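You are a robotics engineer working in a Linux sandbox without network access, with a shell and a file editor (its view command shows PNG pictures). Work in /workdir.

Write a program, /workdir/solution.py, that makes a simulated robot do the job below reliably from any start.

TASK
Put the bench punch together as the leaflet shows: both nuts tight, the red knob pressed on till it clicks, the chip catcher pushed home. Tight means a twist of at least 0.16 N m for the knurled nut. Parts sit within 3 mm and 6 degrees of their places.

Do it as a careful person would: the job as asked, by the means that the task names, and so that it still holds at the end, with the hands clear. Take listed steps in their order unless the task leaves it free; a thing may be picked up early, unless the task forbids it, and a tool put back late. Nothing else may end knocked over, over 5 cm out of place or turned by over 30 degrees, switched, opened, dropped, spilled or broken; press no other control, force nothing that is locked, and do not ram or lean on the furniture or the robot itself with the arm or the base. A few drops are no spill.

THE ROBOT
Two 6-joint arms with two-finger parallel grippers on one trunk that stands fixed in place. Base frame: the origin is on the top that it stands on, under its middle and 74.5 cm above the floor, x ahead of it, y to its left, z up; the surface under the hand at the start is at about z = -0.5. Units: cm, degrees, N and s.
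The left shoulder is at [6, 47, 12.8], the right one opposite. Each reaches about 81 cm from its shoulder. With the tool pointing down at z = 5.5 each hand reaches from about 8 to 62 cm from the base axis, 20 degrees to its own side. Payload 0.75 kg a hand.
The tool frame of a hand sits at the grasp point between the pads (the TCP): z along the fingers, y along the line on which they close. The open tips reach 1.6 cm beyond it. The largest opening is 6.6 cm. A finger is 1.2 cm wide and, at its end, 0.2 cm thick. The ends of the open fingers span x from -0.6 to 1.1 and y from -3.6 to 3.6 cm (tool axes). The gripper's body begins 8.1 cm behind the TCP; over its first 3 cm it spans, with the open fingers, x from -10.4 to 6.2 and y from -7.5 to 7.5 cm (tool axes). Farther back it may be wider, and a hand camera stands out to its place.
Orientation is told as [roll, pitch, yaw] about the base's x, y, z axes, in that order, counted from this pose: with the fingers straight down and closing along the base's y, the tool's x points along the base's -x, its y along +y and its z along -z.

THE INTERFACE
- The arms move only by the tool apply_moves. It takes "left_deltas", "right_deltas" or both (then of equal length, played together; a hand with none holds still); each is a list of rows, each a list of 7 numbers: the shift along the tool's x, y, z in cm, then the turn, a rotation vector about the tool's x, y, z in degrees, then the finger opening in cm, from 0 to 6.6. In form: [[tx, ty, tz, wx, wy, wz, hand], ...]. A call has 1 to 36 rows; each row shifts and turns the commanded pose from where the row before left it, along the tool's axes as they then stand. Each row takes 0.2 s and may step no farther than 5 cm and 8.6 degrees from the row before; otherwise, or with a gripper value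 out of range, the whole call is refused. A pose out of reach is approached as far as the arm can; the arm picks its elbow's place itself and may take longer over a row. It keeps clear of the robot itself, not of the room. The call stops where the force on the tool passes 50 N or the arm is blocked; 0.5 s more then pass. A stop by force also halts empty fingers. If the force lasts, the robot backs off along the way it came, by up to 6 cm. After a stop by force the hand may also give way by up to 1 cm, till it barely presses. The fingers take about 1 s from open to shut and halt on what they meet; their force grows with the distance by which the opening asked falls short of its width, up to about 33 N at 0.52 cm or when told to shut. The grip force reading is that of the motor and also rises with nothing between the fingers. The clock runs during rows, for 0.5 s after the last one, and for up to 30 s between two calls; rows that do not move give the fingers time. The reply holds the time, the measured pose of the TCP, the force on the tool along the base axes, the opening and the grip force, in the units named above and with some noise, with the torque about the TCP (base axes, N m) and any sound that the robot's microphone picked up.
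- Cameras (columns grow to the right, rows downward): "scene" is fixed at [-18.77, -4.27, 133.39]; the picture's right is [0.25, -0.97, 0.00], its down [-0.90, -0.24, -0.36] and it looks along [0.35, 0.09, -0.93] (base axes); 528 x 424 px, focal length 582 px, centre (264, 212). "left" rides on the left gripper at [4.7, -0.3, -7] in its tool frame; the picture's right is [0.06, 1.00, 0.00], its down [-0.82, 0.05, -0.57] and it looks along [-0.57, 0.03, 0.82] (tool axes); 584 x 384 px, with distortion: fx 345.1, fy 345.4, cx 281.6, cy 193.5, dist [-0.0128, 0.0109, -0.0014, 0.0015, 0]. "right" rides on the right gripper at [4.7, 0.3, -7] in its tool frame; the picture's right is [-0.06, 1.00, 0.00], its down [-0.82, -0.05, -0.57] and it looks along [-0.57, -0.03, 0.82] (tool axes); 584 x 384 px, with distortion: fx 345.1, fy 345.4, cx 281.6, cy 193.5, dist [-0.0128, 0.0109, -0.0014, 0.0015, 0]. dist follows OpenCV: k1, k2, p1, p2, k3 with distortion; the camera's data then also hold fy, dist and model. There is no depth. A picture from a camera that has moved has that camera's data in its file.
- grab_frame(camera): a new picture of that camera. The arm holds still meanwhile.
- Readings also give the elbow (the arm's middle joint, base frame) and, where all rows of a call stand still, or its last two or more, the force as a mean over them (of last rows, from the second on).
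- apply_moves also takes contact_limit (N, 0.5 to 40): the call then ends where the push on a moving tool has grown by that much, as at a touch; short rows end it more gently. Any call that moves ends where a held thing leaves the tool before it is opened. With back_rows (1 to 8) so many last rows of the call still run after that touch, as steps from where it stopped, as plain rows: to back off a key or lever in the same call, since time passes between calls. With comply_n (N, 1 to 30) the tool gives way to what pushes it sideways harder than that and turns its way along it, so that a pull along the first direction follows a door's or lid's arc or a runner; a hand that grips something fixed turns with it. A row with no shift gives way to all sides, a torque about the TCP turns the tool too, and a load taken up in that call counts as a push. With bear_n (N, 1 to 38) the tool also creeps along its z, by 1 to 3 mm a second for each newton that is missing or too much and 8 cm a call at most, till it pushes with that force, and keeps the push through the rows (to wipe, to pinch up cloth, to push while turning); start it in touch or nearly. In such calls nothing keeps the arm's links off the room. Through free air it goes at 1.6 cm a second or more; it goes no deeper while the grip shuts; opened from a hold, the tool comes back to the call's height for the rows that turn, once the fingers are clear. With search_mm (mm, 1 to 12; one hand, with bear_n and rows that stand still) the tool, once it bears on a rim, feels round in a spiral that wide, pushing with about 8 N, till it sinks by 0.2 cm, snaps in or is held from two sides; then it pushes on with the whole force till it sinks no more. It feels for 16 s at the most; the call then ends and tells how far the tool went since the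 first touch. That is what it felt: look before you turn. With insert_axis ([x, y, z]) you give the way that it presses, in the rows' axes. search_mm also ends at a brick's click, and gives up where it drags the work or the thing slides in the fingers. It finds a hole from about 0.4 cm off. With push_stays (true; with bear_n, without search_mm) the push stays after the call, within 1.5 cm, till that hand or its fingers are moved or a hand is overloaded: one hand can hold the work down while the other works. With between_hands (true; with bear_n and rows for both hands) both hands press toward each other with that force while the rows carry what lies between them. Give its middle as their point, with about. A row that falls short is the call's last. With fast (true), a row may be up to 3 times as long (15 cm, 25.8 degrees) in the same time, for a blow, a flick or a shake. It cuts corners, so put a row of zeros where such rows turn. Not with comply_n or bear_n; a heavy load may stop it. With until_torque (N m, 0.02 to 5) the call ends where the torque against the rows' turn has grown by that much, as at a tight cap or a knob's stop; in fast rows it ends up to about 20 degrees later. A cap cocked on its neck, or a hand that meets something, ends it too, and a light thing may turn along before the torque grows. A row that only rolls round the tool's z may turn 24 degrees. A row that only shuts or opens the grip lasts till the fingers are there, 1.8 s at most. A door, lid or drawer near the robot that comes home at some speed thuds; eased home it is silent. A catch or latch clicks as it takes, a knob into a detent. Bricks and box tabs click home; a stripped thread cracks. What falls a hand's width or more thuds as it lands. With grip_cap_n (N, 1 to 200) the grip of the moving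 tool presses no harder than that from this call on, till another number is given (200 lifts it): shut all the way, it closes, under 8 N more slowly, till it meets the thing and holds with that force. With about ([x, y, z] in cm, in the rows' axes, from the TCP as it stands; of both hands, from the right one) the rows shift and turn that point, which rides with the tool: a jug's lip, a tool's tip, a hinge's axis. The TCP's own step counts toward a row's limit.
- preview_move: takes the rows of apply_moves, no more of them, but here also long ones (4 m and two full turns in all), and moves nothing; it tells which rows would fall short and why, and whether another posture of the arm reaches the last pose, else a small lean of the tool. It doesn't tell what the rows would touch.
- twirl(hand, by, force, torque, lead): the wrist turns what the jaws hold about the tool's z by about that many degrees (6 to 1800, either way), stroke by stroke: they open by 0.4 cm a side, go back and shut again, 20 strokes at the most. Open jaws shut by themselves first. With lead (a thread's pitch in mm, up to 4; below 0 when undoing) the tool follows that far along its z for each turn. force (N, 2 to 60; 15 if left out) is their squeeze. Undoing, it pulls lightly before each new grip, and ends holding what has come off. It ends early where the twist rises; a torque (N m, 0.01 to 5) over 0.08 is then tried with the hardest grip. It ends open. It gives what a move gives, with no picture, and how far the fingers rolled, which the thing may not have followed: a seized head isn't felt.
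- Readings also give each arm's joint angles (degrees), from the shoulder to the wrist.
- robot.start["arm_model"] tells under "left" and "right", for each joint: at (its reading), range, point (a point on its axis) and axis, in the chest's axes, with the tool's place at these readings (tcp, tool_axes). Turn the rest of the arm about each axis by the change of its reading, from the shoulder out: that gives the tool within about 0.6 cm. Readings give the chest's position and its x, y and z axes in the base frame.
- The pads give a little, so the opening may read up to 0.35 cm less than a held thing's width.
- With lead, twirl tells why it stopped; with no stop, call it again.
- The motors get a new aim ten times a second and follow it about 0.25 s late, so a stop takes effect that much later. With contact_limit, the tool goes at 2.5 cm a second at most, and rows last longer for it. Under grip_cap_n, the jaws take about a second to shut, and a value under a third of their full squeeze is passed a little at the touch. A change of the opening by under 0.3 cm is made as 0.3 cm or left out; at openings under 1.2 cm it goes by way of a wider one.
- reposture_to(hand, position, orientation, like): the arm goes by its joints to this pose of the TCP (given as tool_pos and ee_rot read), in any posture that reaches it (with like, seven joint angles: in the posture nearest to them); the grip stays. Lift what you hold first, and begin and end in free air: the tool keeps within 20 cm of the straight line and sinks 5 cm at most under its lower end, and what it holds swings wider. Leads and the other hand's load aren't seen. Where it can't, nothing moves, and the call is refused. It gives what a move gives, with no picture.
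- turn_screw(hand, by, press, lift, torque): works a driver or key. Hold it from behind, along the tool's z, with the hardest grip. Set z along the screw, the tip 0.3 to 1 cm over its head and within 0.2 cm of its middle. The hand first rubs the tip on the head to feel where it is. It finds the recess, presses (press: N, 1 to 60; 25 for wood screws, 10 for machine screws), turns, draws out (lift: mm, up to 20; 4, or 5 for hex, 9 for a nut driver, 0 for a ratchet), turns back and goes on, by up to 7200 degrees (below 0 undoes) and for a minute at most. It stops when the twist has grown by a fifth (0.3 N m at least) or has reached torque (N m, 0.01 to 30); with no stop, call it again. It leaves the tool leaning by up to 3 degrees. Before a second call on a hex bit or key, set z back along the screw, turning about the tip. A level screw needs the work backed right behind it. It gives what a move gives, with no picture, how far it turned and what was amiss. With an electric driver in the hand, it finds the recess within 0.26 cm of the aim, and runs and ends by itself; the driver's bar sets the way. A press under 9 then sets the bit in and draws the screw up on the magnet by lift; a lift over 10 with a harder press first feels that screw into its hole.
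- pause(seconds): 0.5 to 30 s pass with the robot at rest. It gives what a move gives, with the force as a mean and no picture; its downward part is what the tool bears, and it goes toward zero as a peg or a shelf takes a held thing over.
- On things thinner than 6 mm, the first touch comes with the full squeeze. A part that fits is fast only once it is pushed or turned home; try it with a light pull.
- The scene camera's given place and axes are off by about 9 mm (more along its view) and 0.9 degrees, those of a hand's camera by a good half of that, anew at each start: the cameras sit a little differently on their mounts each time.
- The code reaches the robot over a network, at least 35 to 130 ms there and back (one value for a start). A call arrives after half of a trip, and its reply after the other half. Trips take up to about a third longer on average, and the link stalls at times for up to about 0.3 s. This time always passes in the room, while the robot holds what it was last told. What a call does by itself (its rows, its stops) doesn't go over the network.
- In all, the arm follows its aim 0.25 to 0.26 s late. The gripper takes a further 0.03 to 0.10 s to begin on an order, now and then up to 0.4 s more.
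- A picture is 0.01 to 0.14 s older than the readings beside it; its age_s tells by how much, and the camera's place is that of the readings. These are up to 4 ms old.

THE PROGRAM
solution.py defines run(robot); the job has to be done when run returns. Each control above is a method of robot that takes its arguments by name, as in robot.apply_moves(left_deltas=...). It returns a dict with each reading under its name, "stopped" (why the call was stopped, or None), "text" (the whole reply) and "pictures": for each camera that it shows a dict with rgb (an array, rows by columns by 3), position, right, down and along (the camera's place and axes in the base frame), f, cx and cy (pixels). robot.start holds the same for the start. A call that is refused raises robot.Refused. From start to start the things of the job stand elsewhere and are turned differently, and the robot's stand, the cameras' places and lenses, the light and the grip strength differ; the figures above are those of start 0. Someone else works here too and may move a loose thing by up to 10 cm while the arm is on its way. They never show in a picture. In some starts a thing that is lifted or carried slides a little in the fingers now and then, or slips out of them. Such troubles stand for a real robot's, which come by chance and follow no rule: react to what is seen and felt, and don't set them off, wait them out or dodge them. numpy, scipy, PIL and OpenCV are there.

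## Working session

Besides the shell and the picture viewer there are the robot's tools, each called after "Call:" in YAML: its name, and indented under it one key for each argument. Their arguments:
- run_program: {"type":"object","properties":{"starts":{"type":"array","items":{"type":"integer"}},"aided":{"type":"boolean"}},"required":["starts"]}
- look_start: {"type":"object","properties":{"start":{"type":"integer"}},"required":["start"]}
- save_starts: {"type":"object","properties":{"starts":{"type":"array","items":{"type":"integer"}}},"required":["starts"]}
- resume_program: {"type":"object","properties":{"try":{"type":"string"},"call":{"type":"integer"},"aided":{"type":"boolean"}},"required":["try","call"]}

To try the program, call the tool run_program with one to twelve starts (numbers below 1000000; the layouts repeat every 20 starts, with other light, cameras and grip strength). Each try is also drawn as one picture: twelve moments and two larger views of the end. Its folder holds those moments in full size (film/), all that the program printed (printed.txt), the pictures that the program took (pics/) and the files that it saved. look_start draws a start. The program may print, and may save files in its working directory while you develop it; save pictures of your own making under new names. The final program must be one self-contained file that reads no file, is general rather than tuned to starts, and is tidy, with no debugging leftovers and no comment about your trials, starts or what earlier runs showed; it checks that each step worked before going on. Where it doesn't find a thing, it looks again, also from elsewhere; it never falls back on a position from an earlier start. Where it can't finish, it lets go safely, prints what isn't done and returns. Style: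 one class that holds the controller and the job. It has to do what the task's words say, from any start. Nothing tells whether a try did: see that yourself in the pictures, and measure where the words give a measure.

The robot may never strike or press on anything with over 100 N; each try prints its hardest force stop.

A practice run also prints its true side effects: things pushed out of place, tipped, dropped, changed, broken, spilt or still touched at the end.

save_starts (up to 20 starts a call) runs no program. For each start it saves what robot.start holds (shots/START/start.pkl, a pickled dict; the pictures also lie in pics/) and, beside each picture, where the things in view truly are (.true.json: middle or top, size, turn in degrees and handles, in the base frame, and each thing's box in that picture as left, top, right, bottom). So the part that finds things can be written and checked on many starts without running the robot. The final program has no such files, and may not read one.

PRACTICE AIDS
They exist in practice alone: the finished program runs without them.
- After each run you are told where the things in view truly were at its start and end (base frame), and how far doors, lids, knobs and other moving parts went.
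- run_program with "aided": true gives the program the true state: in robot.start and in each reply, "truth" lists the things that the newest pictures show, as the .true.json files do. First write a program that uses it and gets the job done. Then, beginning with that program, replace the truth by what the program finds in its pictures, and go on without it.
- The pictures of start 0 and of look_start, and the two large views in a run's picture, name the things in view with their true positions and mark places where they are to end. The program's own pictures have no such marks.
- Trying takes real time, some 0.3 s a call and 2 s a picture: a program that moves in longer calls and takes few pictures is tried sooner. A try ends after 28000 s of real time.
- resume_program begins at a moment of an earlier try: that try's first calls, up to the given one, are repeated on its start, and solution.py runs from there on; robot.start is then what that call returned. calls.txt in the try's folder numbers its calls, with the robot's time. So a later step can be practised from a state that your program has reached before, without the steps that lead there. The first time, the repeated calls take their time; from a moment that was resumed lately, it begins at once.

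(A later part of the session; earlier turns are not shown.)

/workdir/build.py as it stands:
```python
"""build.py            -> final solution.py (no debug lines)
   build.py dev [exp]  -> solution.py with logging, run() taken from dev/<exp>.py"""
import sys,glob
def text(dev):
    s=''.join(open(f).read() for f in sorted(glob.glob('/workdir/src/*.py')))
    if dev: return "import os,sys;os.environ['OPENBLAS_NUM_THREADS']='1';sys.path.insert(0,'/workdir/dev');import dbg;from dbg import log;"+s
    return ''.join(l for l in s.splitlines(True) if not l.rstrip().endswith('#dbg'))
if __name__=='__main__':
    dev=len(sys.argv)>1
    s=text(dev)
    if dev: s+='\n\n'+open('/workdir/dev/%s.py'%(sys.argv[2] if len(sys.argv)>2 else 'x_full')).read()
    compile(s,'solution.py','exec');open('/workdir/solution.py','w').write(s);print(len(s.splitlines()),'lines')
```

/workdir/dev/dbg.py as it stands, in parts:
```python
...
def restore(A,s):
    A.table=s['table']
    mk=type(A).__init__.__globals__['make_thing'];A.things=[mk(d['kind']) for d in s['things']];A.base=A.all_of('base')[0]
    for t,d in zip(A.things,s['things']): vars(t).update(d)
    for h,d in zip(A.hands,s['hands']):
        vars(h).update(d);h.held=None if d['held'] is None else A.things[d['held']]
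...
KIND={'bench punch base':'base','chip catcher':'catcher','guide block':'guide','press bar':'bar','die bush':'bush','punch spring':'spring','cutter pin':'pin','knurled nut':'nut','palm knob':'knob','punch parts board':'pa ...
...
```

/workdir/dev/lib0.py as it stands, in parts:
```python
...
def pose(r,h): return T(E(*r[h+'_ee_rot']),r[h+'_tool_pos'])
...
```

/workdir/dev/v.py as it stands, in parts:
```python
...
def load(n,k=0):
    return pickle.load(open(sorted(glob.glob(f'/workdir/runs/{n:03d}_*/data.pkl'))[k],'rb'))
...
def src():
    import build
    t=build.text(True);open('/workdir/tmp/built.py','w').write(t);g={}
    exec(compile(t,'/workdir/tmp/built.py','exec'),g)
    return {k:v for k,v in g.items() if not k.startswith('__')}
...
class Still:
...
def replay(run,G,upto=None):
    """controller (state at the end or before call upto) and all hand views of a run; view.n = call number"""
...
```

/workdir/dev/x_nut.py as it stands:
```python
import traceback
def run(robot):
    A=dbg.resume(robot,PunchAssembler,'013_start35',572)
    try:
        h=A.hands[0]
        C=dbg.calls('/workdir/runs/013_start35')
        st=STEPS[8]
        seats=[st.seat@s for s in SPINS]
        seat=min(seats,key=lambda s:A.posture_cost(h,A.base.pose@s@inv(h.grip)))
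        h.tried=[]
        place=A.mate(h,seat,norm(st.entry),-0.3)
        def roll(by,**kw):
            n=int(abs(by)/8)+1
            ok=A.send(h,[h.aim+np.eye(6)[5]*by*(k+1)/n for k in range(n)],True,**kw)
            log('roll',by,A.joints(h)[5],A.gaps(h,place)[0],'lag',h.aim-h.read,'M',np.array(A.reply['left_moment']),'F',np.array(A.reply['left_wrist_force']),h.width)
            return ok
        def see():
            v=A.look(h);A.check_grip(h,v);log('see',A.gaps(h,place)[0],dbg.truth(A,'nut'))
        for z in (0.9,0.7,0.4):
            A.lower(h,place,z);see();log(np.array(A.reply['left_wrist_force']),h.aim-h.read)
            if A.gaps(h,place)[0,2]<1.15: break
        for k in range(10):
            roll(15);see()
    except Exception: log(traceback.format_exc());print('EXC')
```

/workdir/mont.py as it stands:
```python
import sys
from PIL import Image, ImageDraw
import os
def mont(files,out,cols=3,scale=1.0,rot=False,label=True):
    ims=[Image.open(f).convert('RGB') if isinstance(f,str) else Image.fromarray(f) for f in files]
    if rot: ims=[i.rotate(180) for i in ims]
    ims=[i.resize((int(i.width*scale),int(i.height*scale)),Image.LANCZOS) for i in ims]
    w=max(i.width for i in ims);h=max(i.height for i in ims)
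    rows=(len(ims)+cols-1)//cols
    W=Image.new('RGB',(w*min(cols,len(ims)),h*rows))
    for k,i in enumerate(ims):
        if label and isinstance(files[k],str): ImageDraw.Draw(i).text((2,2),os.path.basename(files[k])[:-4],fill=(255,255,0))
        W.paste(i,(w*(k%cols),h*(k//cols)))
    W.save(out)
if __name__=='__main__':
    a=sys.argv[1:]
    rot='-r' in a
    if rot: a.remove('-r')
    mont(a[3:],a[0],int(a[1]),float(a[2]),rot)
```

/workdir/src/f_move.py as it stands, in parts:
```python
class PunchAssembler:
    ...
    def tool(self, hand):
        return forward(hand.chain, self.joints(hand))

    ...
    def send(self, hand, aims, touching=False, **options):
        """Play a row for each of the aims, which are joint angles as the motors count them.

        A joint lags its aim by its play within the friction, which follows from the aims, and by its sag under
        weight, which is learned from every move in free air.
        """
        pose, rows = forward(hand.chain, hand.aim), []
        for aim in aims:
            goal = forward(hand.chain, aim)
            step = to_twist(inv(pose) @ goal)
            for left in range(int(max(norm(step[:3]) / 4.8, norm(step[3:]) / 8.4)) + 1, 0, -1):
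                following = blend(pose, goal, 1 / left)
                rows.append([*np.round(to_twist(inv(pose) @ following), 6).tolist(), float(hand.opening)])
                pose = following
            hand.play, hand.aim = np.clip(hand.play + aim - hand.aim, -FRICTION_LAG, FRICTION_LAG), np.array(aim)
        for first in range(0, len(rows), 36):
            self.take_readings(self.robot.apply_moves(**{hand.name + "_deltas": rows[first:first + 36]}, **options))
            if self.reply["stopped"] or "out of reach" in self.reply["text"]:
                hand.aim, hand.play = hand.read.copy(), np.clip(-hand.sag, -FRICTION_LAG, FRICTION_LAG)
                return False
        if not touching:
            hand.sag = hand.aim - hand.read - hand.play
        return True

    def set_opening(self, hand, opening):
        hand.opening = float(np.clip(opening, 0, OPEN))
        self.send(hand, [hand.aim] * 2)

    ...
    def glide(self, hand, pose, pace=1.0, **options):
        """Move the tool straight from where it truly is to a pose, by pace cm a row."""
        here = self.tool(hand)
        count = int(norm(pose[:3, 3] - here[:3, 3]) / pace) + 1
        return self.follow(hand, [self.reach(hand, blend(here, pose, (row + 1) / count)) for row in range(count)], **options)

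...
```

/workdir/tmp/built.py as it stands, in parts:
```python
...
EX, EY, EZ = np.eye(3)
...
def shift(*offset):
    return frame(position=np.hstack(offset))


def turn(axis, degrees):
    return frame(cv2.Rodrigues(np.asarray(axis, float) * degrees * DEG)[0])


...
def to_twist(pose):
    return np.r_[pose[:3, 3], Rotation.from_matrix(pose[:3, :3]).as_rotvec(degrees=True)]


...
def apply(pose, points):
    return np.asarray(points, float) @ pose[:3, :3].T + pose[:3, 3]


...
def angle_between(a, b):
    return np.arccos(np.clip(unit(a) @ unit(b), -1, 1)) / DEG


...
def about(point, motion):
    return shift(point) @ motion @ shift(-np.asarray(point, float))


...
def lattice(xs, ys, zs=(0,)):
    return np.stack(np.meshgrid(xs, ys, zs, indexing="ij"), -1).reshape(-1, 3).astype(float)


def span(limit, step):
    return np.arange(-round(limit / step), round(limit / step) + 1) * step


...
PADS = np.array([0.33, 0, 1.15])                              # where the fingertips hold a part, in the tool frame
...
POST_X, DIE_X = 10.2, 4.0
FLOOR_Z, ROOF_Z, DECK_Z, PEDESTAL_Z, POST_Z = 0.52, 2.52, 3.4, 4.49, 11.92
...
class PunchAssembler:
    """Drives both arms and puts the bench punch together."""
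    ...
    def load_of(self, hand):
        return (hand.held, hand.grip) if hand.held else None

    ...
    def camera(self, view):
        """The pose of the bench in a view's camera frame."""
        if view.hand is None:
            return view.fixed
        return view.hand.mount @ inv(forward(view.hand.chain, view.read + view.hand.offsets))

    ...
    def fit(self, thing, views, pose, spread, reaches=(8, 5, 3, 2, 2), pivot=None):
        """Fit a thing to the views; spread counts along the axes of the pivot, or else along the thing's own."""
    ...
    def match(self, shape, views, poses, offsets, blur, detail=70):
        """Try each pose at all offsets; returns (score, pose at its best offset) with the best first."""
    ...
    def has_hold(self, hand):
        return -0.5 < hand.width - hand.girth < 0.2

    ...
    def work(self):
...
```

```bash
cd /workdir && python3 - <<'E'
s=open('src/f_move.py').read()
s=s.replace("""            for left in range(int(max(norm(step[:3]) / 4.8, norm(step[3:]) / 8.4)) + 1, 0, -1):
""","""            widest = 23.5 if norm(step[:5]) < 1e-7 else 8.4
            for left in range(int(max(norm(step[:3]) / 4.8, norm(step[3:]) / widest)) + 1, 0, -1):
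""")
open('src/f_move.py','w').write(s)
s=open('dev/x_nut.py').read()
s=s.replace("def roll(by,**kw):\n            n=int(abs(by)/8)+1","def roll(by,pace=8,**kw):\n            n=int(abs(by)/pace)+1")
s=s[:s.index("        for k in range(10):")]+"""        log(h.chain.limits)
        for k in range(9):
            for part in (3,2,1):
                ok=roll((170-h.aim[5])/part,10,until_torque=0.12)
                if not ok: break
            see()
            if not ok: break
            nut=A.tool(h)@h.grip
            A.set_opening(h,4.0)
            roll(-340,23)
            goal=shift(apply(nut,0.9*EZ)-apply(A.tool(h),PADS*[0.15,1,1]))@A.tool(h)
            log('off',(A.tool(h)-goal)[:3,3])
            A.glide(h,goal,0.1)
            log('off',(A.tool(h)-goal)[:3,3])
            A.set_opening(h,0);h.grip=inv(A.tool(h))@nut;see()
    except Exception: log(traceback.format_exc());print('EXC')
"""
open('dev/x_nut.py','w').write(s)
E
python3 build.py dev x_nut
```

```text
1550 lines
```

Call:
resume_program:
  try: "013_start35"
  call: 572
  aided: true

```text
start 35: the program ran to its end; ended at 1472 s after 77 calls; force stops 0; side effects: pp nut0 is still touched; picture: runs/018_start35/film.png
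truly, at the start (base frame, cm): bench punch base middle [28.5, 3.1, 5.3], turned 178.0 degrees; chip catcher middle [23.9, 34.1, 1.1], turned -25.0 degrees; guide block middle [42.0, 29.5, 2.1], turned -90.0 degrees; press bar middle [34.4, 29.5, 2.2], turned -90.0 degrees; die bush middle [37.4, -14.9, 1.0], turned 87.0 degrees; punch spring middle [22.9, -20.6, 1.4], turned -83.0 degrees; cutter pin middle [37.6, -20.8, 2.5], turned -39.0 degrees; die bush middle [18.9, -20.8, 1.0], turned 23.0 degrees; punch spring middle [34.2, -29.3, 1.4], turned 6.0 degrees; cutter pin middle [39.4, -26.5, 2.5], turned 22.0 degrees; knurled nut middle [29.8, -13.5, 0.3], turned 13.0 degrees; knurled nut middle [18.0, -27.0, 0.4], turned -27.0 degrees; palm knob middle [25.2, 13.5, 1.1], turned -14.0 degrees; punch parts board middle [32.3, -23.0, 1.2], turned -90.0 degrees; punch bar board middle [32.2, 29.5, 0.3], turned -90.0 degrees; punch leaflet middle [57.2, 1.5, 12.6], turned -90.0 degrees
truly, at the end (base frame, cm): bench punch base middle [28.4, 4.1, 5.3], turned -177.0 degrees; chip catcher middle [23.9, 34.1, 1.1], turned -25.0 degrees; guide block middle [28.3, 4.2, 4.9], turned 3.0 degrees; press bar middle [28.4, 4.1, 9.9], turned 3.0 degrees; punch spring middle [32.4, 4.4, 6.5], turned -93.0 degrees; punch spring middle [24.4, 3.9, 6.5], turned 57.0 degrees; knurled nut middle [38.5, 4.7, 10.8], turned 71.0 degrees; knurled nut middle [39.0, -12.6, 0.1], turned -109.0 degrees; palm knob middle [25.2, 13.5, 1.1], turned -14.0 degrees; punch leaflet middle [57.2, 1.5, 12.6], turned -90.0 degrees; punch bar board middle [32.2, 29.5, 0.3], turned -90.0 degrees; punch parts board middle [32.3, -23.1, 1.2], turned -90.0 degrees
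```

```bash
cd /workdir && cat runs/018_start35/log.txt | cut -c1-250 | tail -n +6 | grep -v "in hand"
```

```text
 581  1342    1   base 0.84 67.42 True [0.00 -0.03 -0.00 -0.02 0.00 -0.12]
 581  1342    1   seen [-0.22 -0.15 0.34 -0.22 -0.15 0.34] TRUE [-10.00 0.13 12.90]t1 y65 base [-0.23 -0.33 0.11]
 587  1353    1     sneak 3 [0.05 -0.05 -0.17] [0.20 0.02 0.36 0.47 0.52 0.03]
 587  1353    1   hover 1 [0.05 0.04 0.23 0.05 0.04 0.23]
 588  1355    1   down [0.02 0.01 -0.12 0.02 0.01 -0.12]
 589  1355    1   base 0.85 60.99 True [0.02 -0.02 -0.00 -0.05 0.01 -0.16]
 589  1355    1   seen [0.04 0.04 -0.14 0.04 0.04 -0.14] TRUE [-10.21 0.30 12.40]t1 y65 base [-0.21 -0.35 0.11]
 591  1357    1 see [0.03 0.01 1.03] TRUE [-10.21 0.30 12.20]t0 y65 base [-0.21 -0.35 0.11]
 591  1357    1 [6.10 -10.40 4.70] [0.31 -2.14 1.75 -0.06 -0.56 -0.86]
 591  1357    1 [-175.00 175.00 -104.00 70.00 2.00 178.00 -175.00 175.00 -105.00 126.00 -175.00 175.00]
 592  1360    1 roll 54.27 60.86 [-0.02 0.01 1.02] lag [0.18 -1.65 0.86 0.47 0.05 0.02] M [0.18 0.30 0.14] F [0.10 -1.70 0.30] 2.56
 593  1362    2 roll 54.27 115.21 [-0.01 0.05 1.01] lag [0.18 -1.65 0.81 0.46 -0.09 -0.05] M [0.12 0.18 0.14] F [3.80 -6.70 1.90] 2.56
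 594  1364    2 roll 54.27 169.54 [0.01 0.08 1.01] lag [0.14 -1.62 0.77 0.38 -0.19 -0.10] M [-0.07 0.13 0.10] F [-1.80 1.80 -2.80] 2.56
 595  1364    2 see [-0.03 0.06 0.98] TRUE [-10.21 0.30 12.10]t0 y-98 base [-0.21 -0.35 0.11]
 597  1369    2 roll -340 -169.30 [0.22 0.14 1.16] lag [0.14 -1.64 1.13 0.22 0.11 -1.26] M [0.00 -0.08 -0.10] F [1.80 -3.40 -0.30] 3.96
 597  1369    2 off [0.14 -0.17 0.04]
 598  1371    2 off [0.06 -0.02 -0.22]
 600  1372    2 see [0.01 0.07 1.00] TRUE [-10.21 0.20 12.10]t0 y-98 base [-0.21 -0.35 0.11]
 601  1376    2 roll 113.15 -56.70 [0.04 0.05 0.95] lag [0.06 -1.96 0.82 0.32 0.72 -0.16] M [-0.07 0.02 0.11] F [3.10 -4.10 -0.20] 2.54
 602  1379    2 roll 113.15 56.03 [-0.10 0.05 0.95] lag [0.06 -2.02 0.92 0.46 0.40 0.26] M [-0.17 0.28 0.10] F [-0.30 -1.90 0.10] 2.52
 603  1382    2 roll 113.15 169.55 [-0.20 0.20 0.89] lag [-0.01 -1.95 0.69 0.26 0.14 -0.12] M [0.05 0.06 0.11] F [2.80 -4.20 0.40] 2.50
 604  1382    2 see [-0.22 0.21 0.86] TRUE [-10.21 0.20 12.00]t0 y-74 base [-0.21 -0.15 0.11]
 606  1387    2 roll -340 -169.17 [-0.04 0.27 1.05] lag [-0.01 -1.94 1.04 0.13 0.25 -1.40] M [0.04 -0.06 -0.08] F [3.60 -5.30 0.80] 4.00
 606  1387    2 off [0.11 -0.14 -0.05]
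 607  1388    2 off [0.02 -0.10 -0.01]
 609  1390    2 see [-0.25 0.23 0.88] TRUE [-10.21 0.20 12.00]t0 y-74 base [-0.21 -0.15 0.11]
 610  1395    2 roll 113.11 -56.95 [-0.33 0.27 0.83] lag [-0.10 -1.91 0.33 0.19 0.27 0.16] M [-0.02 0.01 0.10] F [-2.40 2.10 -1.40] 2.56
 611  1398    2 roll 113.11 56.15 [-0.47 0.25 0.83] lag [-0.12 -2.00 0.49 -0.04 -0.12 0.18] M [0.18 0.24 0.17] F [2.50 -3.00 -0.70] 2.52
 612  1401    2 roll 113.11 169.65 [-0.53 0.37 0.79] lag [-0.21 -1.99 0.39 0.10 0.07 -0.22] M [0.02 0.22 0.11] F [-0.10 -0.80 0.10] 2.52
 613  1401    2 see [-0.55 0.35 0.75] TRUE [-10.20 -0.10 11.90]t0 y-56 base [-0.21 -0.05 0.11]
 615  1406    2 roll -340 -169.12 [-0.49 0.40 0.84] lag [-0.25 -1.98 0.55 0.16 0.06 -1.45] M [-0.06 -0.03 -0.10] F [-1.60 2.40 -3.20] 4.02
 615  1406    2 off [0.11 -0.14 -0.01]
 616  1407    2 off [-0.02 -0.13 -0.02]
 618  1409    2 see [-0.52 0.37 0.76] TRUE [-10.20 -0.10 11.90]t0 y-56 base [-0.21 -0.05 0.11]
 619  1412    2 roll 113.10 -56.65 [-0.79 0.48 0.73] lag [-0.39 -2.27 0.82 0.08 -0.19 -0.11] M [0.17 0.18 0.15] F [-1.70 3.30 -0.10] 2.56
 620  1415    2 roll 113.10 56.03 [-0.82 0.45 0.70] lag [-0.38 -2.15 0.53 0.12 0.11 0.31] M [0.06 0.12 0.09] F [-1.40 2.00 0.20] 2.56
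 621  1418    2 roll 113.10 169.44 [-0.87 0.51 0.68] lag [-0.36 -2.09 0.39 0.01 0.11 -0.00] M [0.31 -0.05 0.13] F [0.00 0.70 -0.50] 2.56
 622  1418    3 see [-0.86 0.51 0.64] TRUE [-10.20 -0.20 11.80]t0 y-33 base [-0.21 0.15 0.11]
 624  1424    3 roll -340 -169.58 [-0.69 0.45 0.74] lag [-0.36 -2.05 0.49 0.23 0.38 -0.99] M [0.06 -0.05 -0.09] F [6.50 -6.60 -1.00] 3.96
 624  1424    3 off [0.01 -0.21 0.10]
 625  1425    3 off [-0.04 -0.25 0.14]
 627  1426    3 see [-0.84 0.52 0.65] TRUE [-10.20 -0.20 11.80]t0 y-33 base [-0.21 0.15 0.11]
 628  1430    3 roll 113.03 -56.87 [-0.98 0.54 0.62] lag [-0.27 -2.10 0.56 0.07 -0.28 0.25] M [0.21 0.17 0.15] F [4.50 -5.80 2.70] 2.48
 629  1432    3 roll 113.03 56.02 [-0.97 0.46 0.59] lag [-0.48 -1.95 0.22 0.05 0.09 0.39] M [0.09 0.17 0.15] F [-0.90 3.60 -3.70] 2.46
 630  1436    3 roll 113.03 169.28 [-1.19 0.66 0.58] lag [-0.60 -2.01 0.32 0.12 0.16 0.16] M [0.10 -0.08 0.13] F [-0.50 2.30 -2.90] 2.46
 631  1436    3 see [-1.19 0.65 0.54] TRUE [-10.19 -0.40 11.60]t0 y-13 base [-0.31 0.35 0.11]
 633  1441    3 roll -340 -169.45 [-1.07 0.49 0.81] lag [-0.38 -2.00 0.80 0.21 -0.08 -1.12] M [0.01 0.06 -0.09] F [-0.10 0.60 -1.80] 3.96
 633  1441    3 off [0.00 -0.37 0.41]
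 634  1443    3 off [-0.26 -0.39 -0.41]
 636  1444    3 see [-1.16 0.66 0.55] TRUE [-10.09 -0.40 11.60]t0 y-12 base [-0.21 0.35 0.11]
 637  1447    3 roll 112.92 -56.49 [-1.20 0.64 0.51] lag [-0.39 -2.07 0.45 0.01 0.23 0.08] M [0.11 0.06 0.14] F [3.20 -1.60 0.20] 2.56
 638  1450    3 roll 112.92 56.32 [-1.36 0.66 0.46] lag [-0.62 -1.90 0.06 0.08 0.38 0.19] M [-0.03 0.21 0.14] F [4.50 -6.00 0.20] 2.56
 639  1454    3 roll 112.92 169.24 [-1.52 0.77 0.43] lag [-0.61 -1.96 0.11 0.00 0.27 0.19] M [-0.02 -0.03 0.13] F [2.60 -2.80 -0.40] 2.54
 640  1454    3 see [-1.55 0.77 0.40] TRUE [-10.19 -0.60 11.50]t0 y11 base [-0.31 0.55 0.11]
 642  1459    3 roll -340 -169.37 [-1.32 0.48 0.72] lag [-0.30 -1.86 0.55 0.20 0.24 -1.20] M [0.08 -0.04 -0.10] F [2.10 -2.90 -0.90] 4.04
 642  1459    3 off [-0.11 -0.51 -0.09]
 643  1461    3 off [-0.32 -0.34 -0.05]
 645  1462    3 see [-1.53 0.77 0.42] TRUE [-10.19 -0.60 11.50]t0 y11 base [-0.31 0.55 0.11]
 646  1466    3 roll 112.86 -56.37 [-1.75 0.85 0.37] lag [-0.42 -1.91 0.10 0.07 0.23 0.08] M [0.09 0.03 0.16] F [1.10 -1.50 -0.80] 2.48
 647  1469    3 roll 112.86 56.51 [-1.77 0.80 0.34] lag [-0.62 -1.83 -0.09 0.11 0.44 0.06] M [0.04 0.13 0.13] F [3.40 -0.90 -0.30] 2.46
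 648  1469    3   >> apply_moves stopped in row 9 (left hand): the torque grew by the amount asked; the commanded pose is now the measured one stopped in row 9 (left hand): the torque grew by the amount asked; the commanded pose is now the measured o
 648  1472    3 roll 112.86 133.12 [-1.78 1.01 0.33] lag [0.00 0.00 0.00 0.00 0.00 0.00] M [0.02 -0.03 -0.36] F [1.10 0.10 -0.40] 2.48
 649  1472    3 see [-1.84 0.90 0.33] TRUE [-10.09 -0.80 11.40]t0 y71 base [-0.31 0.65 0.11]
```

```bash
cd /workdir
cat > dev/t_reach.py <<'E'
from v import *
import json,dbg
G=src();globals().update(G)
for k in range(20):
    st=pickle.load(open(f'/workdir/shots/{k}/start.pkl','rb'));A=PunchAssembler(Still(st))
    T=json.load(open(f'/workdir/shots/{k}/pics/000_scene.true.json'));T=T if isinstance(T,list) else T['things']
    b=[t for t in T if 'base' in t['name']][0];pose=shift(b['centre'][:2],b['foot_top_z'][0])@turn(EZ,b['yaw'])
    o=[]
    for s in (-1,1):
        p=apply(pose,[s*POST_X,0,POST_Z+1.8+0.85+1.15])
        m=[]
        for h in A.hands:
            w=p+EZ*h.chain.hand-h.chain.shoulder
            m.append(np.sqrt((h.chain.upper+h.chain.fore)**2-w[2]**2)-norm(w[:2]))
        o.append(np.array(m))
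    print(k,b['centre'],b['yaw'],*o)
print(h.chain)
E
cd dev && python3 t_reach.py
```

```text
0 [31.2, 5.2, 5.4] 178.0 [ 1.255 -6.478] [12.228  1.645]
1 [26.3, 1.4, 5.0] -33.0 [14.752  1.269] [-2.25   4.829]
2 [28.4, 2.4, 5.8] -77.0 [16.096 -6.482] [-3.701  9.617]
3 [30.8, -0.8, 5.1] -15.0 [8.889 5.379] [-4.737  0.793]
4 [26.2, -4.3, 5.6] 159.0 [-6.231  7.205] [7.419 8.708]
5 [23.1, -2.7, 5.7] -176.0 [0.113 3.554] [ 5.295 12.046]
6 [33.1, -3.2, 5.6] -32.0 [7.75 3.67] [-9.911  3.753]
7 [29.4, 2.9, 5.3] -177.0 [ 1.337 -4.266] [9.796 5.219]
8 [22.8, -3.9, 5.3] 36.0 [-1.162 18.319] [4.953 1.277]
9 [33.1, -1.0, 5.0] -180.0 [-4.336 -2.771] [5.565 7.445]
10 [31.6, -4.4, 5.7] -15.0 [4.981 8.322] [-8.408  2.808]
11 [25.1, 3.7, 5.0] -178.0 [ 4.505 -2.379] [11.939  5.36 ]
12 [28.9, -7.0, 5.4] -137.0 [0.342 0.415] [-6.547 19.859]
13 [27.7, -5.5, 5.8] 92.0 [-10.29   17.883] [8.784 0.253]
14 [29.5, -5.0, 5.1] 8.0 [ 1.388 13.729] [-4.265  1.559]
15 [28.5, 3.1, 5.3] 178.0 [ 1.303 -3.182] [11.078  4.413]
16 [26.9, -5.8, 5.0] 15.0 [-0.053 16.342] [-2.357  2.907]
17 [26.0, -9.0, 5.2] -8.0 [ 0.909 15.738] [-8.449  9.013]
18 [28.0, -8.3, 5.1] -20.0 [ 3.184 12.464] [-10.27   9.15]
19 [31.7, 3.6, 5.3] 154.0 [-2.849 -1.441] [14.083 -1.114]
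namespace(shoulder=array([  5.99, -47.  ,  12.81]), upper=np.float64(30.59014547203069), fore=np.float64(30.00590941797965), hand=np.float64(19.975832898780464), crook=np.float64(11.223367395514916), limits=array([[-175.,  175.],
       [-104.,   70.],
       [   2.,  178.],
       [-175.,  175.],
       [-105.,  126.],
       [-175.,  175.]]), used=[0, 1, 3, 4, 5, 6], signs=array([1, 1, 1, 1, 1, 1]))
```

```bash
cd /workdir && sed -n '/DONE 1/,$p' runs/013_start27/log.txt | cut -c1-200 | head -48; echo; sed -n '/DONE 1/,/DONE 2/p' runs/013_start35/log.txt | cut -c1-200; sed -n '/DONE 6/,/DONE 7/p' runs/013_start35/log.txt | cut -c1-200;  sed -n '/DONE 1/,/DONE 2/p' runs/013_start21/log.txt | cut -c1-200
```

```text
 118   257   60 DONE 1 bush
 123   270   61 inspect guide 2 guide 0.72 72.40 tilt 1.38 [41.39 30.91 1.02] [-0.07 0.02 -0.11]
 123   270   61 plan guide 0.72 l1:1.6 l0:0.4 [29.93 2.94]
 125   276   61   before grip 0.76 153.38 [-0.04 0.03 0.01 -0.01 0.02 -0.06]
 129   282   62     sneak 3 [0.00 0.10 -0.04] [-0.01 -0.08 0.23 0.32 0.26 0.06]
 130   284   62   gripped guide 3.56 3.58
 132   287   62   in hand guide 0.68 132.26 True [-0.05 0.03 0.03 -0.51 -0.32 0.09]
 135   296   62   in hand guide 0.65 125.35 True [0.02 -0.04 -0.01 0.63 -0.20 -0.23]
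 135   296   62   base 1.00 27.00 True [-0.01 0.07 0.00 -0.01 -0.01 0.17]
 139   303   62     sneak 3 [-0.03 -0.00 0.03] [0.03 0.05 -0.13 0.14 -0.17 0.23]
 139   303   62   hover 0 [-0.03 0.03 0.46 -0.03 -0.03 0.40]
 140   307   62   down [0.13 -0.01 -0.90 0.13 -0.03 -0.95]
 141   307   62   in hand guide 0.66 124.16 True [0.01 -0.00 -0.00 0.16 -0.23 0.00]
 141   307   62   base 1.00 35.00 True [0.01 -0.01 0.01 -0.06 0.03 0.12]
 141   307   62   seen [0.14 0.00 -0.93 0.14 -0.06 -0.92] TRUE [0.01 0.10 11.80]t1 base [-0.20 0.03 0.09]
 142   310   62   slide [0.07 -0.03 5.54 0.07 -0.07 5.56]
 143   312   62   slide [0.07 -0.05 5.48 0.06 -0.06 5.60]
 144   315   62   slide [0.08 -0.06 5.42 0.08 -0.07 5.65]
 145   317   62   slide [0.08 -0.06 5.41 0.08 -0.07 5.67]
 146   320   62   slide [0.08 -0.06 5.42 0.08 -0.07 5.65]
 147   322   62   slide [0.07 -0.06 5.40 0.07 -0.07 5.67]
 148   324   62   slide [0.07 -0.06 5.40 0.07 -0.07 5.67]
 149   327   62   slide [0.07 -0.06 5.40 0.07 -0.07 5.66]
 150   329   62   slide [0.08 -0.06 5.42 0.08 -0.07 5.65]
 151   331   62   slide [0.08 -0.06 5.41 0.08 -0.07 5.64]
 152   334   62   slide [0.07 -0.05 5.41 0.07 -0.09 5.64]
 153   336   62   slide [0.08 -0.04 5.41 0.08 -0.09 5.64]
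 154   339   62   slide [0.08 -0.07 5.41 0.07 -0.08 5.64]
 155   341   62   slide [0.08 -0.07 5.41 0.07 -0.08 5.64]
 159   346   63   base 0.59 325.91 True [-0.09 0.02 0.05 0.18 -0.14 0.07]
 159   346   63 confirm guide 0.37 145.96 0.31 [-0.20 -0.21 -0.02 -1.23 -2.33 -0.33] TRUE [0.11 0.09 10.90]t4 base [-0.29 0.04 0.09]
 161   352   63   base 0.56 673.93 True [0.08 -0.01 0.07 0.20 -0.06 -0.13]
 161   352   63 confirm guide 0.33 242.42 0.27 [-0.06 -0.23 -0.16 -1.07 1.94 -0.26] TRUE [0.11 0.09 10.90]t4 base [-0.21 0.04 0.09]
 163   358   63   base 0.66 1010.64 True [0.01 -0.00 0.06 0.00 -0.37 -0.11]
 163   358   63 confirm guide 0.33 330.98 0.24 [-0.06 -0.22 -0.13 -1.43 1.13 -0.12] TRUE [0.11 0.09 10.90]t4 base [-0.20 0.04 0.09]
 163   358   63 TROUBLE 2 the guide does not sit right
 165   364   64   base 0.78 517.04 True [0.04 0.05 -0.02 0.13 -0.14 -0.05]
 171   377   65 inspect guide 3 guide 0.38 -4.63 tilt 3.56 [29.77 4.10 2.53] [0.17 1.23 -1.27]
 181   395   70 flat guide 0.27 [-0.00 -27.66 -43.14 -0.00 -0.00 -18.61] [36.54 -12.67 -1.97]
 225   472   76 flat guide 0.33 [-29.54 -19.17 -21.36 -22.42 -22.67 -29.14] [56.98 34.51 -1.03]
 269   544   82 flat guide 0.44 [0.00 -71.87 -44.77 -0.00 -0.00 -0.00] [59.16 32.77 -1.70]
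 269   544   82 Traceback (most recent call last):
  File "solution.py", line 1516, in run
    try: A.assemble()
         ~~~~~~~~~~^^
  File "solution.py", line 1508, in assemble
    self.work()
    ~~~~~~~~~^^

 126   282   62 DONE 1 bush
 131   295   63 inspect guide 2 guide 0.78 90.09 tilt 1.90 [41.58 30.18 1.23] [0.03 -0.01 0.07]
 131   295   63 plan guide 0.71 l1:1.6 l0:0.4 [28.98 3.65]
 133   299   64   before grip 0.68 157.37 [0.03 -0.03 0.00 -0.00 -0.18 -0.12]
 137   307   64     sneak 3 [-0.04 0.04 0.04] [0.11 -0.06 -0.01 -0.19 -0.18 -0.05]
 138   308   64   gripped guide 3.58 3.58
 140   311   64   in hand guide 0.68 136.12 True [0.10 -0.02 -0.02 1.21 0.09 0.00]
 143   320   64   in hand guide 0.70 134.55 True [-0.07 -0.00 0.14 0.45 -1.42 -0.12]
 143   320   64   base 1.00 31.00 True [-0.03 0.23 0.01 -0.02 -0.05 0.68]
 147   327   64     sneak 3 [0.08 0.02 -0.30] [0.11 0.28 0.12 0.03 0.19 -0.02]
 147   327   64   hover 0 [0.08 0.00 0.12 0.08 0.05 0.08]
 148   331   64   down [0.07 0.01 -0.88 0.07 0.05 -0.89]
 149   331   64   in hand guide 0.70 135.52 True [-0.00 0.00 0.00 0.10 -0.01 -0.01]
 149   331   64   base 0.87 55.02 True [-0.03 -0.03 0.08 -0.20 -0.02 0.10]
 149   331   64   seen [0.05 0.03 -0.95 0.05 0.04 -0.96] TRUE [0.00 -0.10 11.90]t1 base [-0.21 -0.36 0.11]
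 150   334   64   slide [0.04 0.03 5.39 0.04 0.01 5.46]
 151   336   64   slide [0.03 -0.06 4.26 0.03 -0.05 4.30]
 152   338   64   slide [0.02 -0.08 3.17 0.02 -0.07 3.21]
 153   341   64   slide [0.01 -0.07 2.03 0.01 -0.07 2.07]
 154   343   64   slide [0.04 -0.09 0.76 0.04 -0.09 0.82]
 155   345   64   slide [0.06 -0.07 0.15 0.06 -0.05 0.18]
 159   353   65   base 0.69 420.25 True [0.00 -0.01 0.01 -0.14 -0.03 0.06]
 159   353   65 confirm guide 0.91 331.37 0.17 [0.15 -0.07 -0.06 -0.09 -0.59 -0.07] TRUE [0.00 0.00 5.50]t0 base [-0.20 -0.36 0.11]
 161   357   65   base 0.67 752.98 True [-0.00 0.01 0.06 -0.15 -0.13 -0.01]
 161   357   65 confirm guide 0.82 584.30 0.13 [0.05 -0.06 0.10 0.44 -0.14 -0.03] TRUE [0.00 0.00 5.50]t0 base [-0.21 -0.36 0.11]
 161   357   65 DONE 2 guide
 299   641   80 DONE 6 pin
 304   654   81 inspect bar 2 bar 0.85 80.64 tilt 0.57 [34.00 29.88 1.10] [0.09 -0.02 -0.12]
 304   654   81 plan bar 0.45 l0:1.6 l0:0.1 [29.08 3.56]
 306   660   81   before grip 0.82 140.93 [-0.01 -0.11 0.00 0.02 0.07 -0.25]
 310   667   81     sneak 3 [0.00 0.00 -0.09] [0.03 -0.09 0.35 -0.06 0.61 0.13]
 311   669   81   gripped bar 3.98 3.98
 313   672   82   in hand bar 0.84 110.47 True [0.12 -0.02 -0.12 0.02 0.30 -0.19]
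 315   680   82   in hand bar 0.84 109.06 True [-0.01 0.00 0.00 -0.54 0.00 0.03]
 315   680   82   base 1.00 29.00 True [-0.00 0.14 0.01 -0.02 -0.05 0.46]
 319   687   82     sneak 3 [-0.03 0.10 -0.13] [0.07 0.05 0.17 -0.12 -0.09 -0.15]
 319   687   82   hover 0 [-0.04 0.11 0.31 -0.04 0.09 0.22]
 320   691   82   down [-0.03 -0.00 -0.81 -0.03 0.08 -0.93]
 321   691   82   in hand bar 0.87 112.60 True [0.01 -0.00 0.00 0.09 -0.03 0.00]
 321   691   82   base 1.00 36.00 True [-0.01 -0.02 0.01 -0.05 0.03 0.18]
 321   691   82   seen [-0.03 0.02 -0.81 -0.03 0.03 -0.94] TRUE [0.00 -0.10 12.00]t1 base [-0.25 -0.34 0.11]
 322   694   82   slide [0.01 -0.02 0.25 0.01 0.04 0.23]
 323   695   82   slide [0.04 -0.05 0.17 0.04 -0.03 0.22]
 327   701   82   base 0.83 332.56 True [0.07 0.00 0.03 -0.21 -0.00 0.05]
 327   701   82 confirm bar 0.93 221.00 0.14 [0.13 -0.03 0.06 0.20 -0.39 0.04] TRUE [0.00 0.00 10.50]t0 base [-0.18 -0.34 0.11]
 329   705   83   base 0.78 637.28 True [-0.04 0.01 0.00 -0.20 0.11 0.00]
 329   705   83 confirm bar 0.94 468.00 0.19 [0.08 -0.03 0.16 0.29 -0.01 0.04] TRUE [0.00 0.00 10.50]t0 base [-0.22 -0.33 0.11]
 329   705   83 DONE 7 bar
 157   338   77 DONE 1 bush
 162   352   77 inspect guide 2 guide 0.66 63.23 tilt 33.56 [45.36 34.99 0.52] [-0.21 -0.07 0.14]
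 162   352   78 plan guide 2.31 l33:3.2 l0:0.3 [26.21 1.10]
 164   356   78   before grip 0.63 115.11 [-0.05 0.11 -0.01 -0.01 -0.07 -0.17]
 168   363   78     sneak 3 [0.03 -0.08 0.13] [0.00 0.03 -0.21 0.19 -0.21 0.06]
 169   364   78   gripped guide 3.65 3.58
 171   367   78   in hand guide 0.63 99.22 True [0.05 -0.06 -0.00 -0.94 0.02 0.46]
 173   375   78   in hand guide 0.69 108.86 True [0.06 -0.05 0.00 -0.65 0.08 -0.29]
 173   375   78   base 0.68 34.49 True [0.01 -0.05 0.00 0.04 0.01 0.08]
 177   382   78     sneak 3 [0.03 -0.14 0.04] [-0.04 0.10 -0.25 -0.03 0.10 -0.25]
 177   382   78   hover 0 [0.11 -0.14 0.40 0.11 -0.06 0.48]
 178   387   78   down [0.28 -0.23 -0.28 0.28 -0.12 0.09]
 179   387   78   in hand guide 0.79 124.66 True [-0.03 0.03 -0.02 0.33 0.55 0.25]
 179   387   78   base 1.00 57.00 True [-0.06 0.05 0.03 -0.07 0.00 0.04]
 179   387   78   seen [0.37 -0.21 -0.19 0.37 -0.22 -0.01] TRUE [0.34 -0.13 12.90]t1 base [0.40 0.28 0.06]
 184   395   78     sneak 3 [0.05 0.04 0.04] [0.04 0.16 -0.34 -0.07 -0.42 0.21]
 184   395   78   hover 1 [-0.00 0.11 0.47 -0.01 0.05 0.41]
 185   400   78   down [0.04 0.01 -0.97 0.04 -0.05 -1.02]
 186   400   79   in hand guide 0.75 121.91 True [0.06 0.02 -0.07 0.15 0.96 0.16]
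 186   400   79   base 0.97 54.41 True [-0.01 0.00 0.06 -0.11 0.04 -0.11]
 186   400   79   seen [-0.03 0.03 -0.76 -0.03 -0.06 -1.13] TRUE [0.08 0.06 12.00]t2 base [0.41 0.28 0.06]
 187   402   79   slide [0.05 -0.09 5.14 0.05 -0.13 5.09]
 188   404   79   slide [0.06 -0.02 3.73 0.06 -0.09 3.79]
 189   407   79   slide [0.03 -0.01 2.43 0.03 -0.08 2.49]
 190   409   79   slide [0.02 -0.01 1.16 0.02 -0.02 1.23]
 191   411   79   slide [0.06 -0.05 0.07 0.06 -0.07 0.10]
 195   416   79   base 0.67 373.47 True [-0.00 -0.01 0.02 0.25 -0.06 0.05]
 195   416   79 confirm guide 0.87 320.03 0.16 [0.16 -0.01 -0.03 -0.25 -0.46 0.11] TRUE [0.06 -0.08 5.50]t0 base [0.42 0.28 0.06]
 197   420   79   base 0.68 713.77 True [0.04 -0.00 0.02 0.29 0.02 0.01]
 197   420   79 confirm guide 0.74 497.80 0.13 [0.04 -0.01 0.12 1.19 0.04 0.23] TRUE [0.06 -0.08 5.50]t0 base [0.39 0.30 0.06]
 197   420   79 DONE 2 guide
```

```bash
cd /workdir && cat > dev/t_grip.py <<'E'
from v import *
import dbg
G=src();globals().update(G)
for run in sys.argv[1:]:
    A,V,C=replay(run,G)
    for n,(c,f) in V.idx.items():
        S=pickle.loads(c['state']);cam=c['kw']['camera']
        if S['hands'][cam=='right']['held'] is None: continue
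        dbg.restore(A,S);view=V[n];hand=view.hand;part=hand.held;view.load=A.load_of(hand)
        if not A.has_hold(hand): continue
        tool=inv(A.camera(view))@hand.mount
        poses=[tool@about(PADS,turn(EY,p))@hand.grip for p in span(24,4)]
        offsets=lattice(span(0.8,0.08),span(0.16,0.08),span(0.8,0.1))@tool[:3,:3].T
        R=A.match(part.shape,[view],poses,offsets,3,150)
        g=[tool@hand.grip,A.match(part.shape,[view],[tool@hand.grip],offsets,3,150)[0][1]]+[p for _,p in R[:2]]
        F=[A.fit(part,[view],x,[0.2,0.1,0.1,1.5,5,1],(10,6,4,2,2),tool@shift(PADS)) for x in g]
        T=[t for t in c['reply'].get('truth',[]) if dbg.KIND[t['name']]==part.kind]
        T=min(T,key=lambda t:norm(t['centre']-tool[:3,3])) if T else None
        o=''
        for k,x in enumerate(F):
            tw=to_twist(inv(tool@shift(PADS))@x.pose@inv(hand.grip)@shift(PADS))
            if k==0 or x.count*x.share>1.1*F[0].count*F[0].share: o+=' | %d %.2f %3.0f x%.2f z%.2f p%3.0f t%.0f'%(k,x.share,x.count*x.share,tw[0],tw[2],tw[4],angle_between(x.pose[:3,2],EZ))
        if '| 1' in o or '| 2' in o or '| 3' in o or part.kind=='spring': print(run[-2:],n,part.kind,o,'TRUE',T and (T['tilt'],np.round(tool[:3,:3].T@(T['centre']-apply(tool@hand.grip,part.shape.middle)),2)))
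E
cd dev && python3 t_grip.py 013_start20 013_start21 013_start27 013_start33 013_start35
```

```text
20 110 bush  | 0 0.18   2 x0.12 z0.01 p -2 t3 | 1 0.92  63 x-0.01 z0.62 p -0 t1 | 2 0.92  63 x-0.01 z0.62 p -0 t1 | 3 0.92  63 x-0.01 z0.62 p -0 t1 TRUE (1, array([-0.1 ,  0.17,  0.61]))
20 112 bush  | 0 0.68  31 x0.03 z-0.04 p -1 t0 | 2 0.99  72 x-0.32 z0.43 p 18 t19 | 3 0.99  72 x-0.31 z0.42 p 18 t19 TRUE (19, array([-0.2 ,  0.12,  0.27]))
21 171 guide  | 0 0.63  62 x0.05 z-0.00 p  0 t33 | 1 0.68  72 x0.14 z-0.10 p  0 t33 | 2 0.68  72 x0.14 z-0.10 p  0 t33 TRUE (28, array([ 0.62,  0.09, -0.06]))
21 211 spring  | 0 0.74  35 x-0.05 z0.04 p  1 t2 TRUE (0, array([-0.75, -0.11, -0.05]))
21 213 spring  | 0 0.61  24 x0.03 z-0.03 p -1 t2 | 2 0.66  33 x-0.51 z0.49 p-24 t24 TRUE (2, array([-0.36, -0.22, -0.1 ]))
21 216 spring  | 0 0.67  34 x0.00 z0.02 p  0 t1 TRUE (22, array([ 0.41, -0.77, -0.36]))
21 235 spring  | 0 0.68  29 x0.00 z-0.05 p -1 t2 TRUE (0, array([-0.08, -0.51, -0.11]))
21 237 spring  | 0 0.61  23 x0.00 z-0.01 p  0 t1 | 2 0.72  36 x-0.08 z-0.11 p-25 t24 | 3 0.69  30 x-0.33 z0.35 p-17 t16 TRUE (2, array([-0.38, -0.24, -0.04]))
21 239 spring  | 0 0.66  30 x-0.01 z0.00 p  1 t0 | 1 0.66  40 x-0.75 z0.78 p -2 t3 | 2 0.66  40 x-0.75 z0.78 p -2 t3 TRUE (25, array([-0.01, -0.68,  0.12]))
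21 258 spring  | 0 0.59  23 x-0.01 z-0.02 p -1 t2 | 1 0.64  32 x-0.37 z0.65 p  2 t1 | 2 0.67  38 x-0.81 z0.85 p-23 t24 | 3 0.63  32 x-0.74 z0.83 p-21 t22 TRUE (1, array([-0.3 , -0.51, -0.03]))
21 260 spring  | 0 0.60  24 x0.01 z-0.05 p  1 t2 | 1 0.64  30 x-0.30 z0.38 p -1 t1 | 3 0.59  27 x-0.37 z0.71 p  5 t5 TRUE (2, array([-0.42, -0.26, -0.12]))
21 284 spring  | 0 0.68  38 x0.11 z-0.10 p  1 t85 TRUE (90, array([ 0.52, -0.15,  0.35]))
21 286 spring  | 0 0.68  40 x0.05 z-0.10 p  1 t1 | 3 0.80  55 x-0.71 z0.37 p  7 t7 TRUE (4, array([-0.44, -0.19,  0.32]))
21 318 spring  | 0 0.71  34 x-0.01 z0.00 p  2 t2 TRUE (0, array([-0.42, -0.18, -0.2 ]))
21 320 spring  | 0 0.70  32 x-0.02 z0.02 p -0 t1 | 2 0.69  45 x0.22 z0.63 p-23 t23 TRUE (1, array([-0.47, -0.15, -0.17]))
21 322 spring  | 0 0.67  25 x-0.00 z-0.05 p -3 t3 | 1 0.73  51 x-0.01 z0.02 p  0 t1 | 2 0.74  46 x-0.78 z-0.13 p -7 t7 | 3 0.73  51 x-0.01 z0.02 p  0 t1 TRUE (23, array([-0.5 , -0.64, -0.53]))
21 341 spring  | 0 0.65  28 x0.02 z-0.05 p -0 t1 | 3 0.61  31 x-0.74 z0.81 p-22 t23 TRUE (1, array([ 0.1 , -0.77, -0.05]))
21 343 spring  | 0 0.72  33 x-0.01 z0.02 p -0 t2 TRUE (1, array([-0.56, -0.03, -0.12]))
21 346 spring  | 0 0.59  25 x0.01 z-0.06 p -0 t1 | 1 0.63  31 x-0.02 z0.10 p  1 t1 | 3 0.63  31 x-0.02 z0.10 p  1 t1 TRUE (26, array([ 0.36, -0.56, -0.28]))
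21 365 spring  | 0 0.61  25 x-0.06 z-0.01 p -3 t5 | 2 0.73  41 x-0.47 z0.60 p-26 t28 | 3 0.70  34 x-0.40 z0.52 p-17 t20 TRUE (1, array([-0.37, -0.67, -0.13]))
35 175 spring  | 0 0.62  27 x-0.03 z-0.07 p  0 t0 TRUE (1, array([ 0.43,  0.59, -0.18]))
35 177 spring  | 0 0.69  33 x-0.05 z0.07 p -0 t1 TRUE (0, array([ 0.64,  0.06, -0.07]))
35 209 spring  | 0 0.75  36 x-0.03 z-0.05 p -1 t1 TRUE (1, array([ 0.84, -0.06, -0.11]))
35 211 spring  | 0 0.73  33 x0.02 z-0.05 p -0 t1 TRUE (2, array([0.44, 0.22, 0.15]))
35 281 pin  | 0 0.78  58 x-0.00 z0.01 p -0 t1 | 1 0.84  66 x-0.04 z0.10 p  0 t1 TRUE (1, array([0.54, 0.29, 0.2 ]))
35 344 nut  | 0 0.93  52 x0.03 z-0.03 p  0 t38 | 3 0.94  64 x0.05 z-0.04 p  2 t35 TRUE (38, array([ 0.69, -0.32, -0.31]))
35 634 knob  | 0 0.60  35 x-0.11 z-0.01 p -0 t53 | 3 0.67  43 x0.00 z-0.22 p -1 t53 TRUE (52, array([-0.65, -0.22,  0.  ]))
```

```bash
cd /workdir && for r in runs/013_*; do echo $r; grep -E "hover|seen|DONE|TROUBLE" $r/log.txt | cut -c17-130 | sed 's/ base \[.*//' | head -42; done
```

```text
runs/013_start20
  hover 0 [0.09 -0.08 0.28 0.09 -0.08 0.28]
  seen [-0.06 0.05 -0.33 -0.06 0.05 -0.33] TRUE [-4.00 -0.15 3.90]t1
  hover 1 [0.21 -0.18 -0.00 0.21 -0.18 -0.00]
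  seen [-0.05 -0.03 -0.61 -0.05 -0.03 -0.61] TRUE [-3.90 -0.15 3.60]t0
DONE 0 bush
TROUBLE 1 out of the right arm's reach
TROUBLE 1 the base is not where it was
TROUBLE 1 the base is not where it was
TROUBLE 1 the base is not where it was
runs/013_start21
  hover 0 [0.16 0.10 0.27 0.16 0.10 0.27]
  seen [0.02 -0.03 -0.68 0.02 -0.03 -0.68] TRUE [7.39 -11.54 1.00]t90 [-4.05 -0.07 3.60]t0
DONE 0 bush
  hover 0 [-0.05 -0.02 0.38 -0.05 -0.02 0.38]
  seen [-0.06 0.03 -0.78 -0.06 0.03 -0.78] TRUE [4.02 0.02 3.50]t1 [-4.02 -0.02 3.50]t0
DONE 1 bush
  hover 0 [0.11 -0.14 0.40 0.11 -0.06 0.48]
  seen [0.37 -0.21 -0.19 0.37 -0.22 -0.01] TRUE [0.34 -0.13 12.90]t1
  hover 1 [-0.00 0.11 0.47 -0.01 0.05 0.41]
  seen [-0.03 0.03 -0.76 -0.03 -0.06 -1.13] TRUE [0.08 0.06 12.00]t2
DONE 2 guide
TROUBLE 3 out of the right arm's reach
TROUBLE 3 out of the right arm's reach
DONE 3 spring
TROUBLE 4 the spring does not sit right
TROUBLE 4 out of the right arm's reach
TROUBLE 4 out of the right arm's reach
TROUBLE 4 out of the right arm's reach
runs/013_start27
  hover 0 [0.02 -0.03 0.28 0.02 -0.03 0.28]
  seen [0.01 -0.00 -0.69 0.01 -0.00 -0.69] TRUE [-4.00 0.06 3.60]t0
DONE 0 bush
  hover 0 [-0.08 -0.02 0.36 -0.08 -0.02 0.36]
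  seen [0.03 -0.01 -0.83 0.03 -0.01 -0.83] TRUE [4.01 0.05 3.40]t0 [-4.01 -0.05 3.40]t0
DONE 1 bush
  hover 0 [-0.03 0.03 0.46 -0.03 -0.03 0.40]
  seen [0.14 0.00 -0.93 0.14 -0.06 -0.92] TRUE [0.01 0.10 11.80]t1
TROUBLE 2 the guide does not sit right
runs/013_start29
 match_shifts(view, apply(placed, points[chosen]), tangents[chosen] @ placed[:3, :3].T,
runs/013_start33
  hover 0 [-0.13 -0.01 0.31 -0.13 -0.01 0.31]
  seen [-0.12 0.05 -0.81 -0.12 0.05 -0.81] TRUE [-4.00 0.18 3.50]t0
DONE 0 bush
  hover 0 [-0.09 0.07 0.44 -0.09 0.07 0.44]
  seen [-0.07 0.00 -0.09 -0.07 0.00 -0.09] TRUE [-4.00 0.18 3.40]t0 [4.01 0.12 4.20]t0
  hover 1 [-0.15 -0.01 0.21 -0.15 -0.01 0.21]
  seen [-0.13 -0.09 -0.09 -0.13 -0.09 -0.09] TRUE [-4.00 0.18 3.40]t0 [3.91 0.23 4.20]t0
  hover 2 [-0.05 -0.06 0.12 -0.05 -0.06 0.12]
  seen [0.30 -0.01 -0.12 0.30 -0.01 -0.12] TRUE [-3.89 0.20 3.40]t0 [4.00 -0.11 4.20]t8
  hover 3 [0.07 0.00 0.09 0.07 0.00 0.09]
  seen [0.08 0.09 -0.62 0.08 0.09 -0.62] TRUE [-3.89 0.20 3.40]t0 [4.10 -0.12 3.70]t1
DONE 1 bush
TROUBLE 2 the guide has slipped
TROUBLE 2 the base is not where it was
TROUBLE 2 the base is not where it was
TROUBLE 2 the base is not where it was
runs/013_start35
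  hover 0 [-0.05 0.00 0.30 -0.05 0.00 0.30]
  seen [-0.22 0.05 -0.06 -0.22 0.05 -0.06] TRUE [-4.00 -0.18 4.20]t1
  hover 1 [0.01 0.03 0.19 0.01 0.03 0.19]
  seen [-0.02 -0.05 -0.78 -0.02 -0.05 -0.78] TRUE [-3.90 0.02 3.50]t0
DONE 0 bush
  hover 0 [-0.01 0.04 0.31 -0.01 0.04 0.31]
  seen [0.03 -0.02 -0.74 0.03 -0.02 -0.74] TRUE [-3.90 0.02 3.40]t0 [4.01 -0.22 3.40]t0
DONE 1 bush
  hover 0 [0.08 0.00 0.12 0.08 0.05 0.08]
  seen [0.05 0.03 -0.95 0.05 0.04 -0.96] TRUE [0.00 -0.10 11.90]t1
DONE 2 guide
DONE 3 spring
DONE 4 spring
  hover 0 [-0.00 -0.07 0.25 -0.00 -0.07 0.25]
  seen [-0.04 0.10 -0.53 -0.04 0.10 -0.53] TRUE [-4.00 -0.01 8.00]t0
  hover 1 [-0.15 0.01 0.01 -0.15 0.01 0.01]
  seen [0.04 0.06 -0.79 0.04 0.06 -0.79] TRUE [-4.00 -0.00 7.80]t1
DONE 5 pin
  hover 0 [0.02 0.01 0.25 0.02 0.01 0.25]
  seen [0.07 0.08 -0.75 0.07 0.08 -0.75] TRUE [-4.00 0.01 7.10]t0 [4.11 -0.20 7.80]t1
DONE 6 pin
  hover 0 [-0.04 0.11 0.31 -0.04 0.09 0.22]
  seen [-0.03 0.02 -0.81 -0.03 0.03 -0.94] TRUE [0.00 -0.10 12.00]t1
DONE 7 bar
  hover 0 [0.13 0.05 0.09 0.13 0.05 0.09]
  seen [0.13 0.06 0.07 0.13 0.06 0.07] TRUE [-10.31 0.36 12.60]t1
TROUBLE 8 the nut does not sit right
  hover 0 [-0.05 -0.03 0.25 -0.05 -0.03 0.25]
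  seen [-0.08 -0.04 -0.06 -0.08 -0.04 -0.06] TRUE [-10.10 0.26 12.40]t0
TROUBLE 8 the nut does not sit right
  hover 0 [-0.11 0.03 0.44 -0.11 0.03 0.44]
  seen [-0.09 0.02 0.02 -0.09 0.02 0.02] TRUE [-10.10 0.15 12.50]t1
TROUBLE 8 the nut does not sit right
TROUBLE 8 no way was found to hold the nut
```

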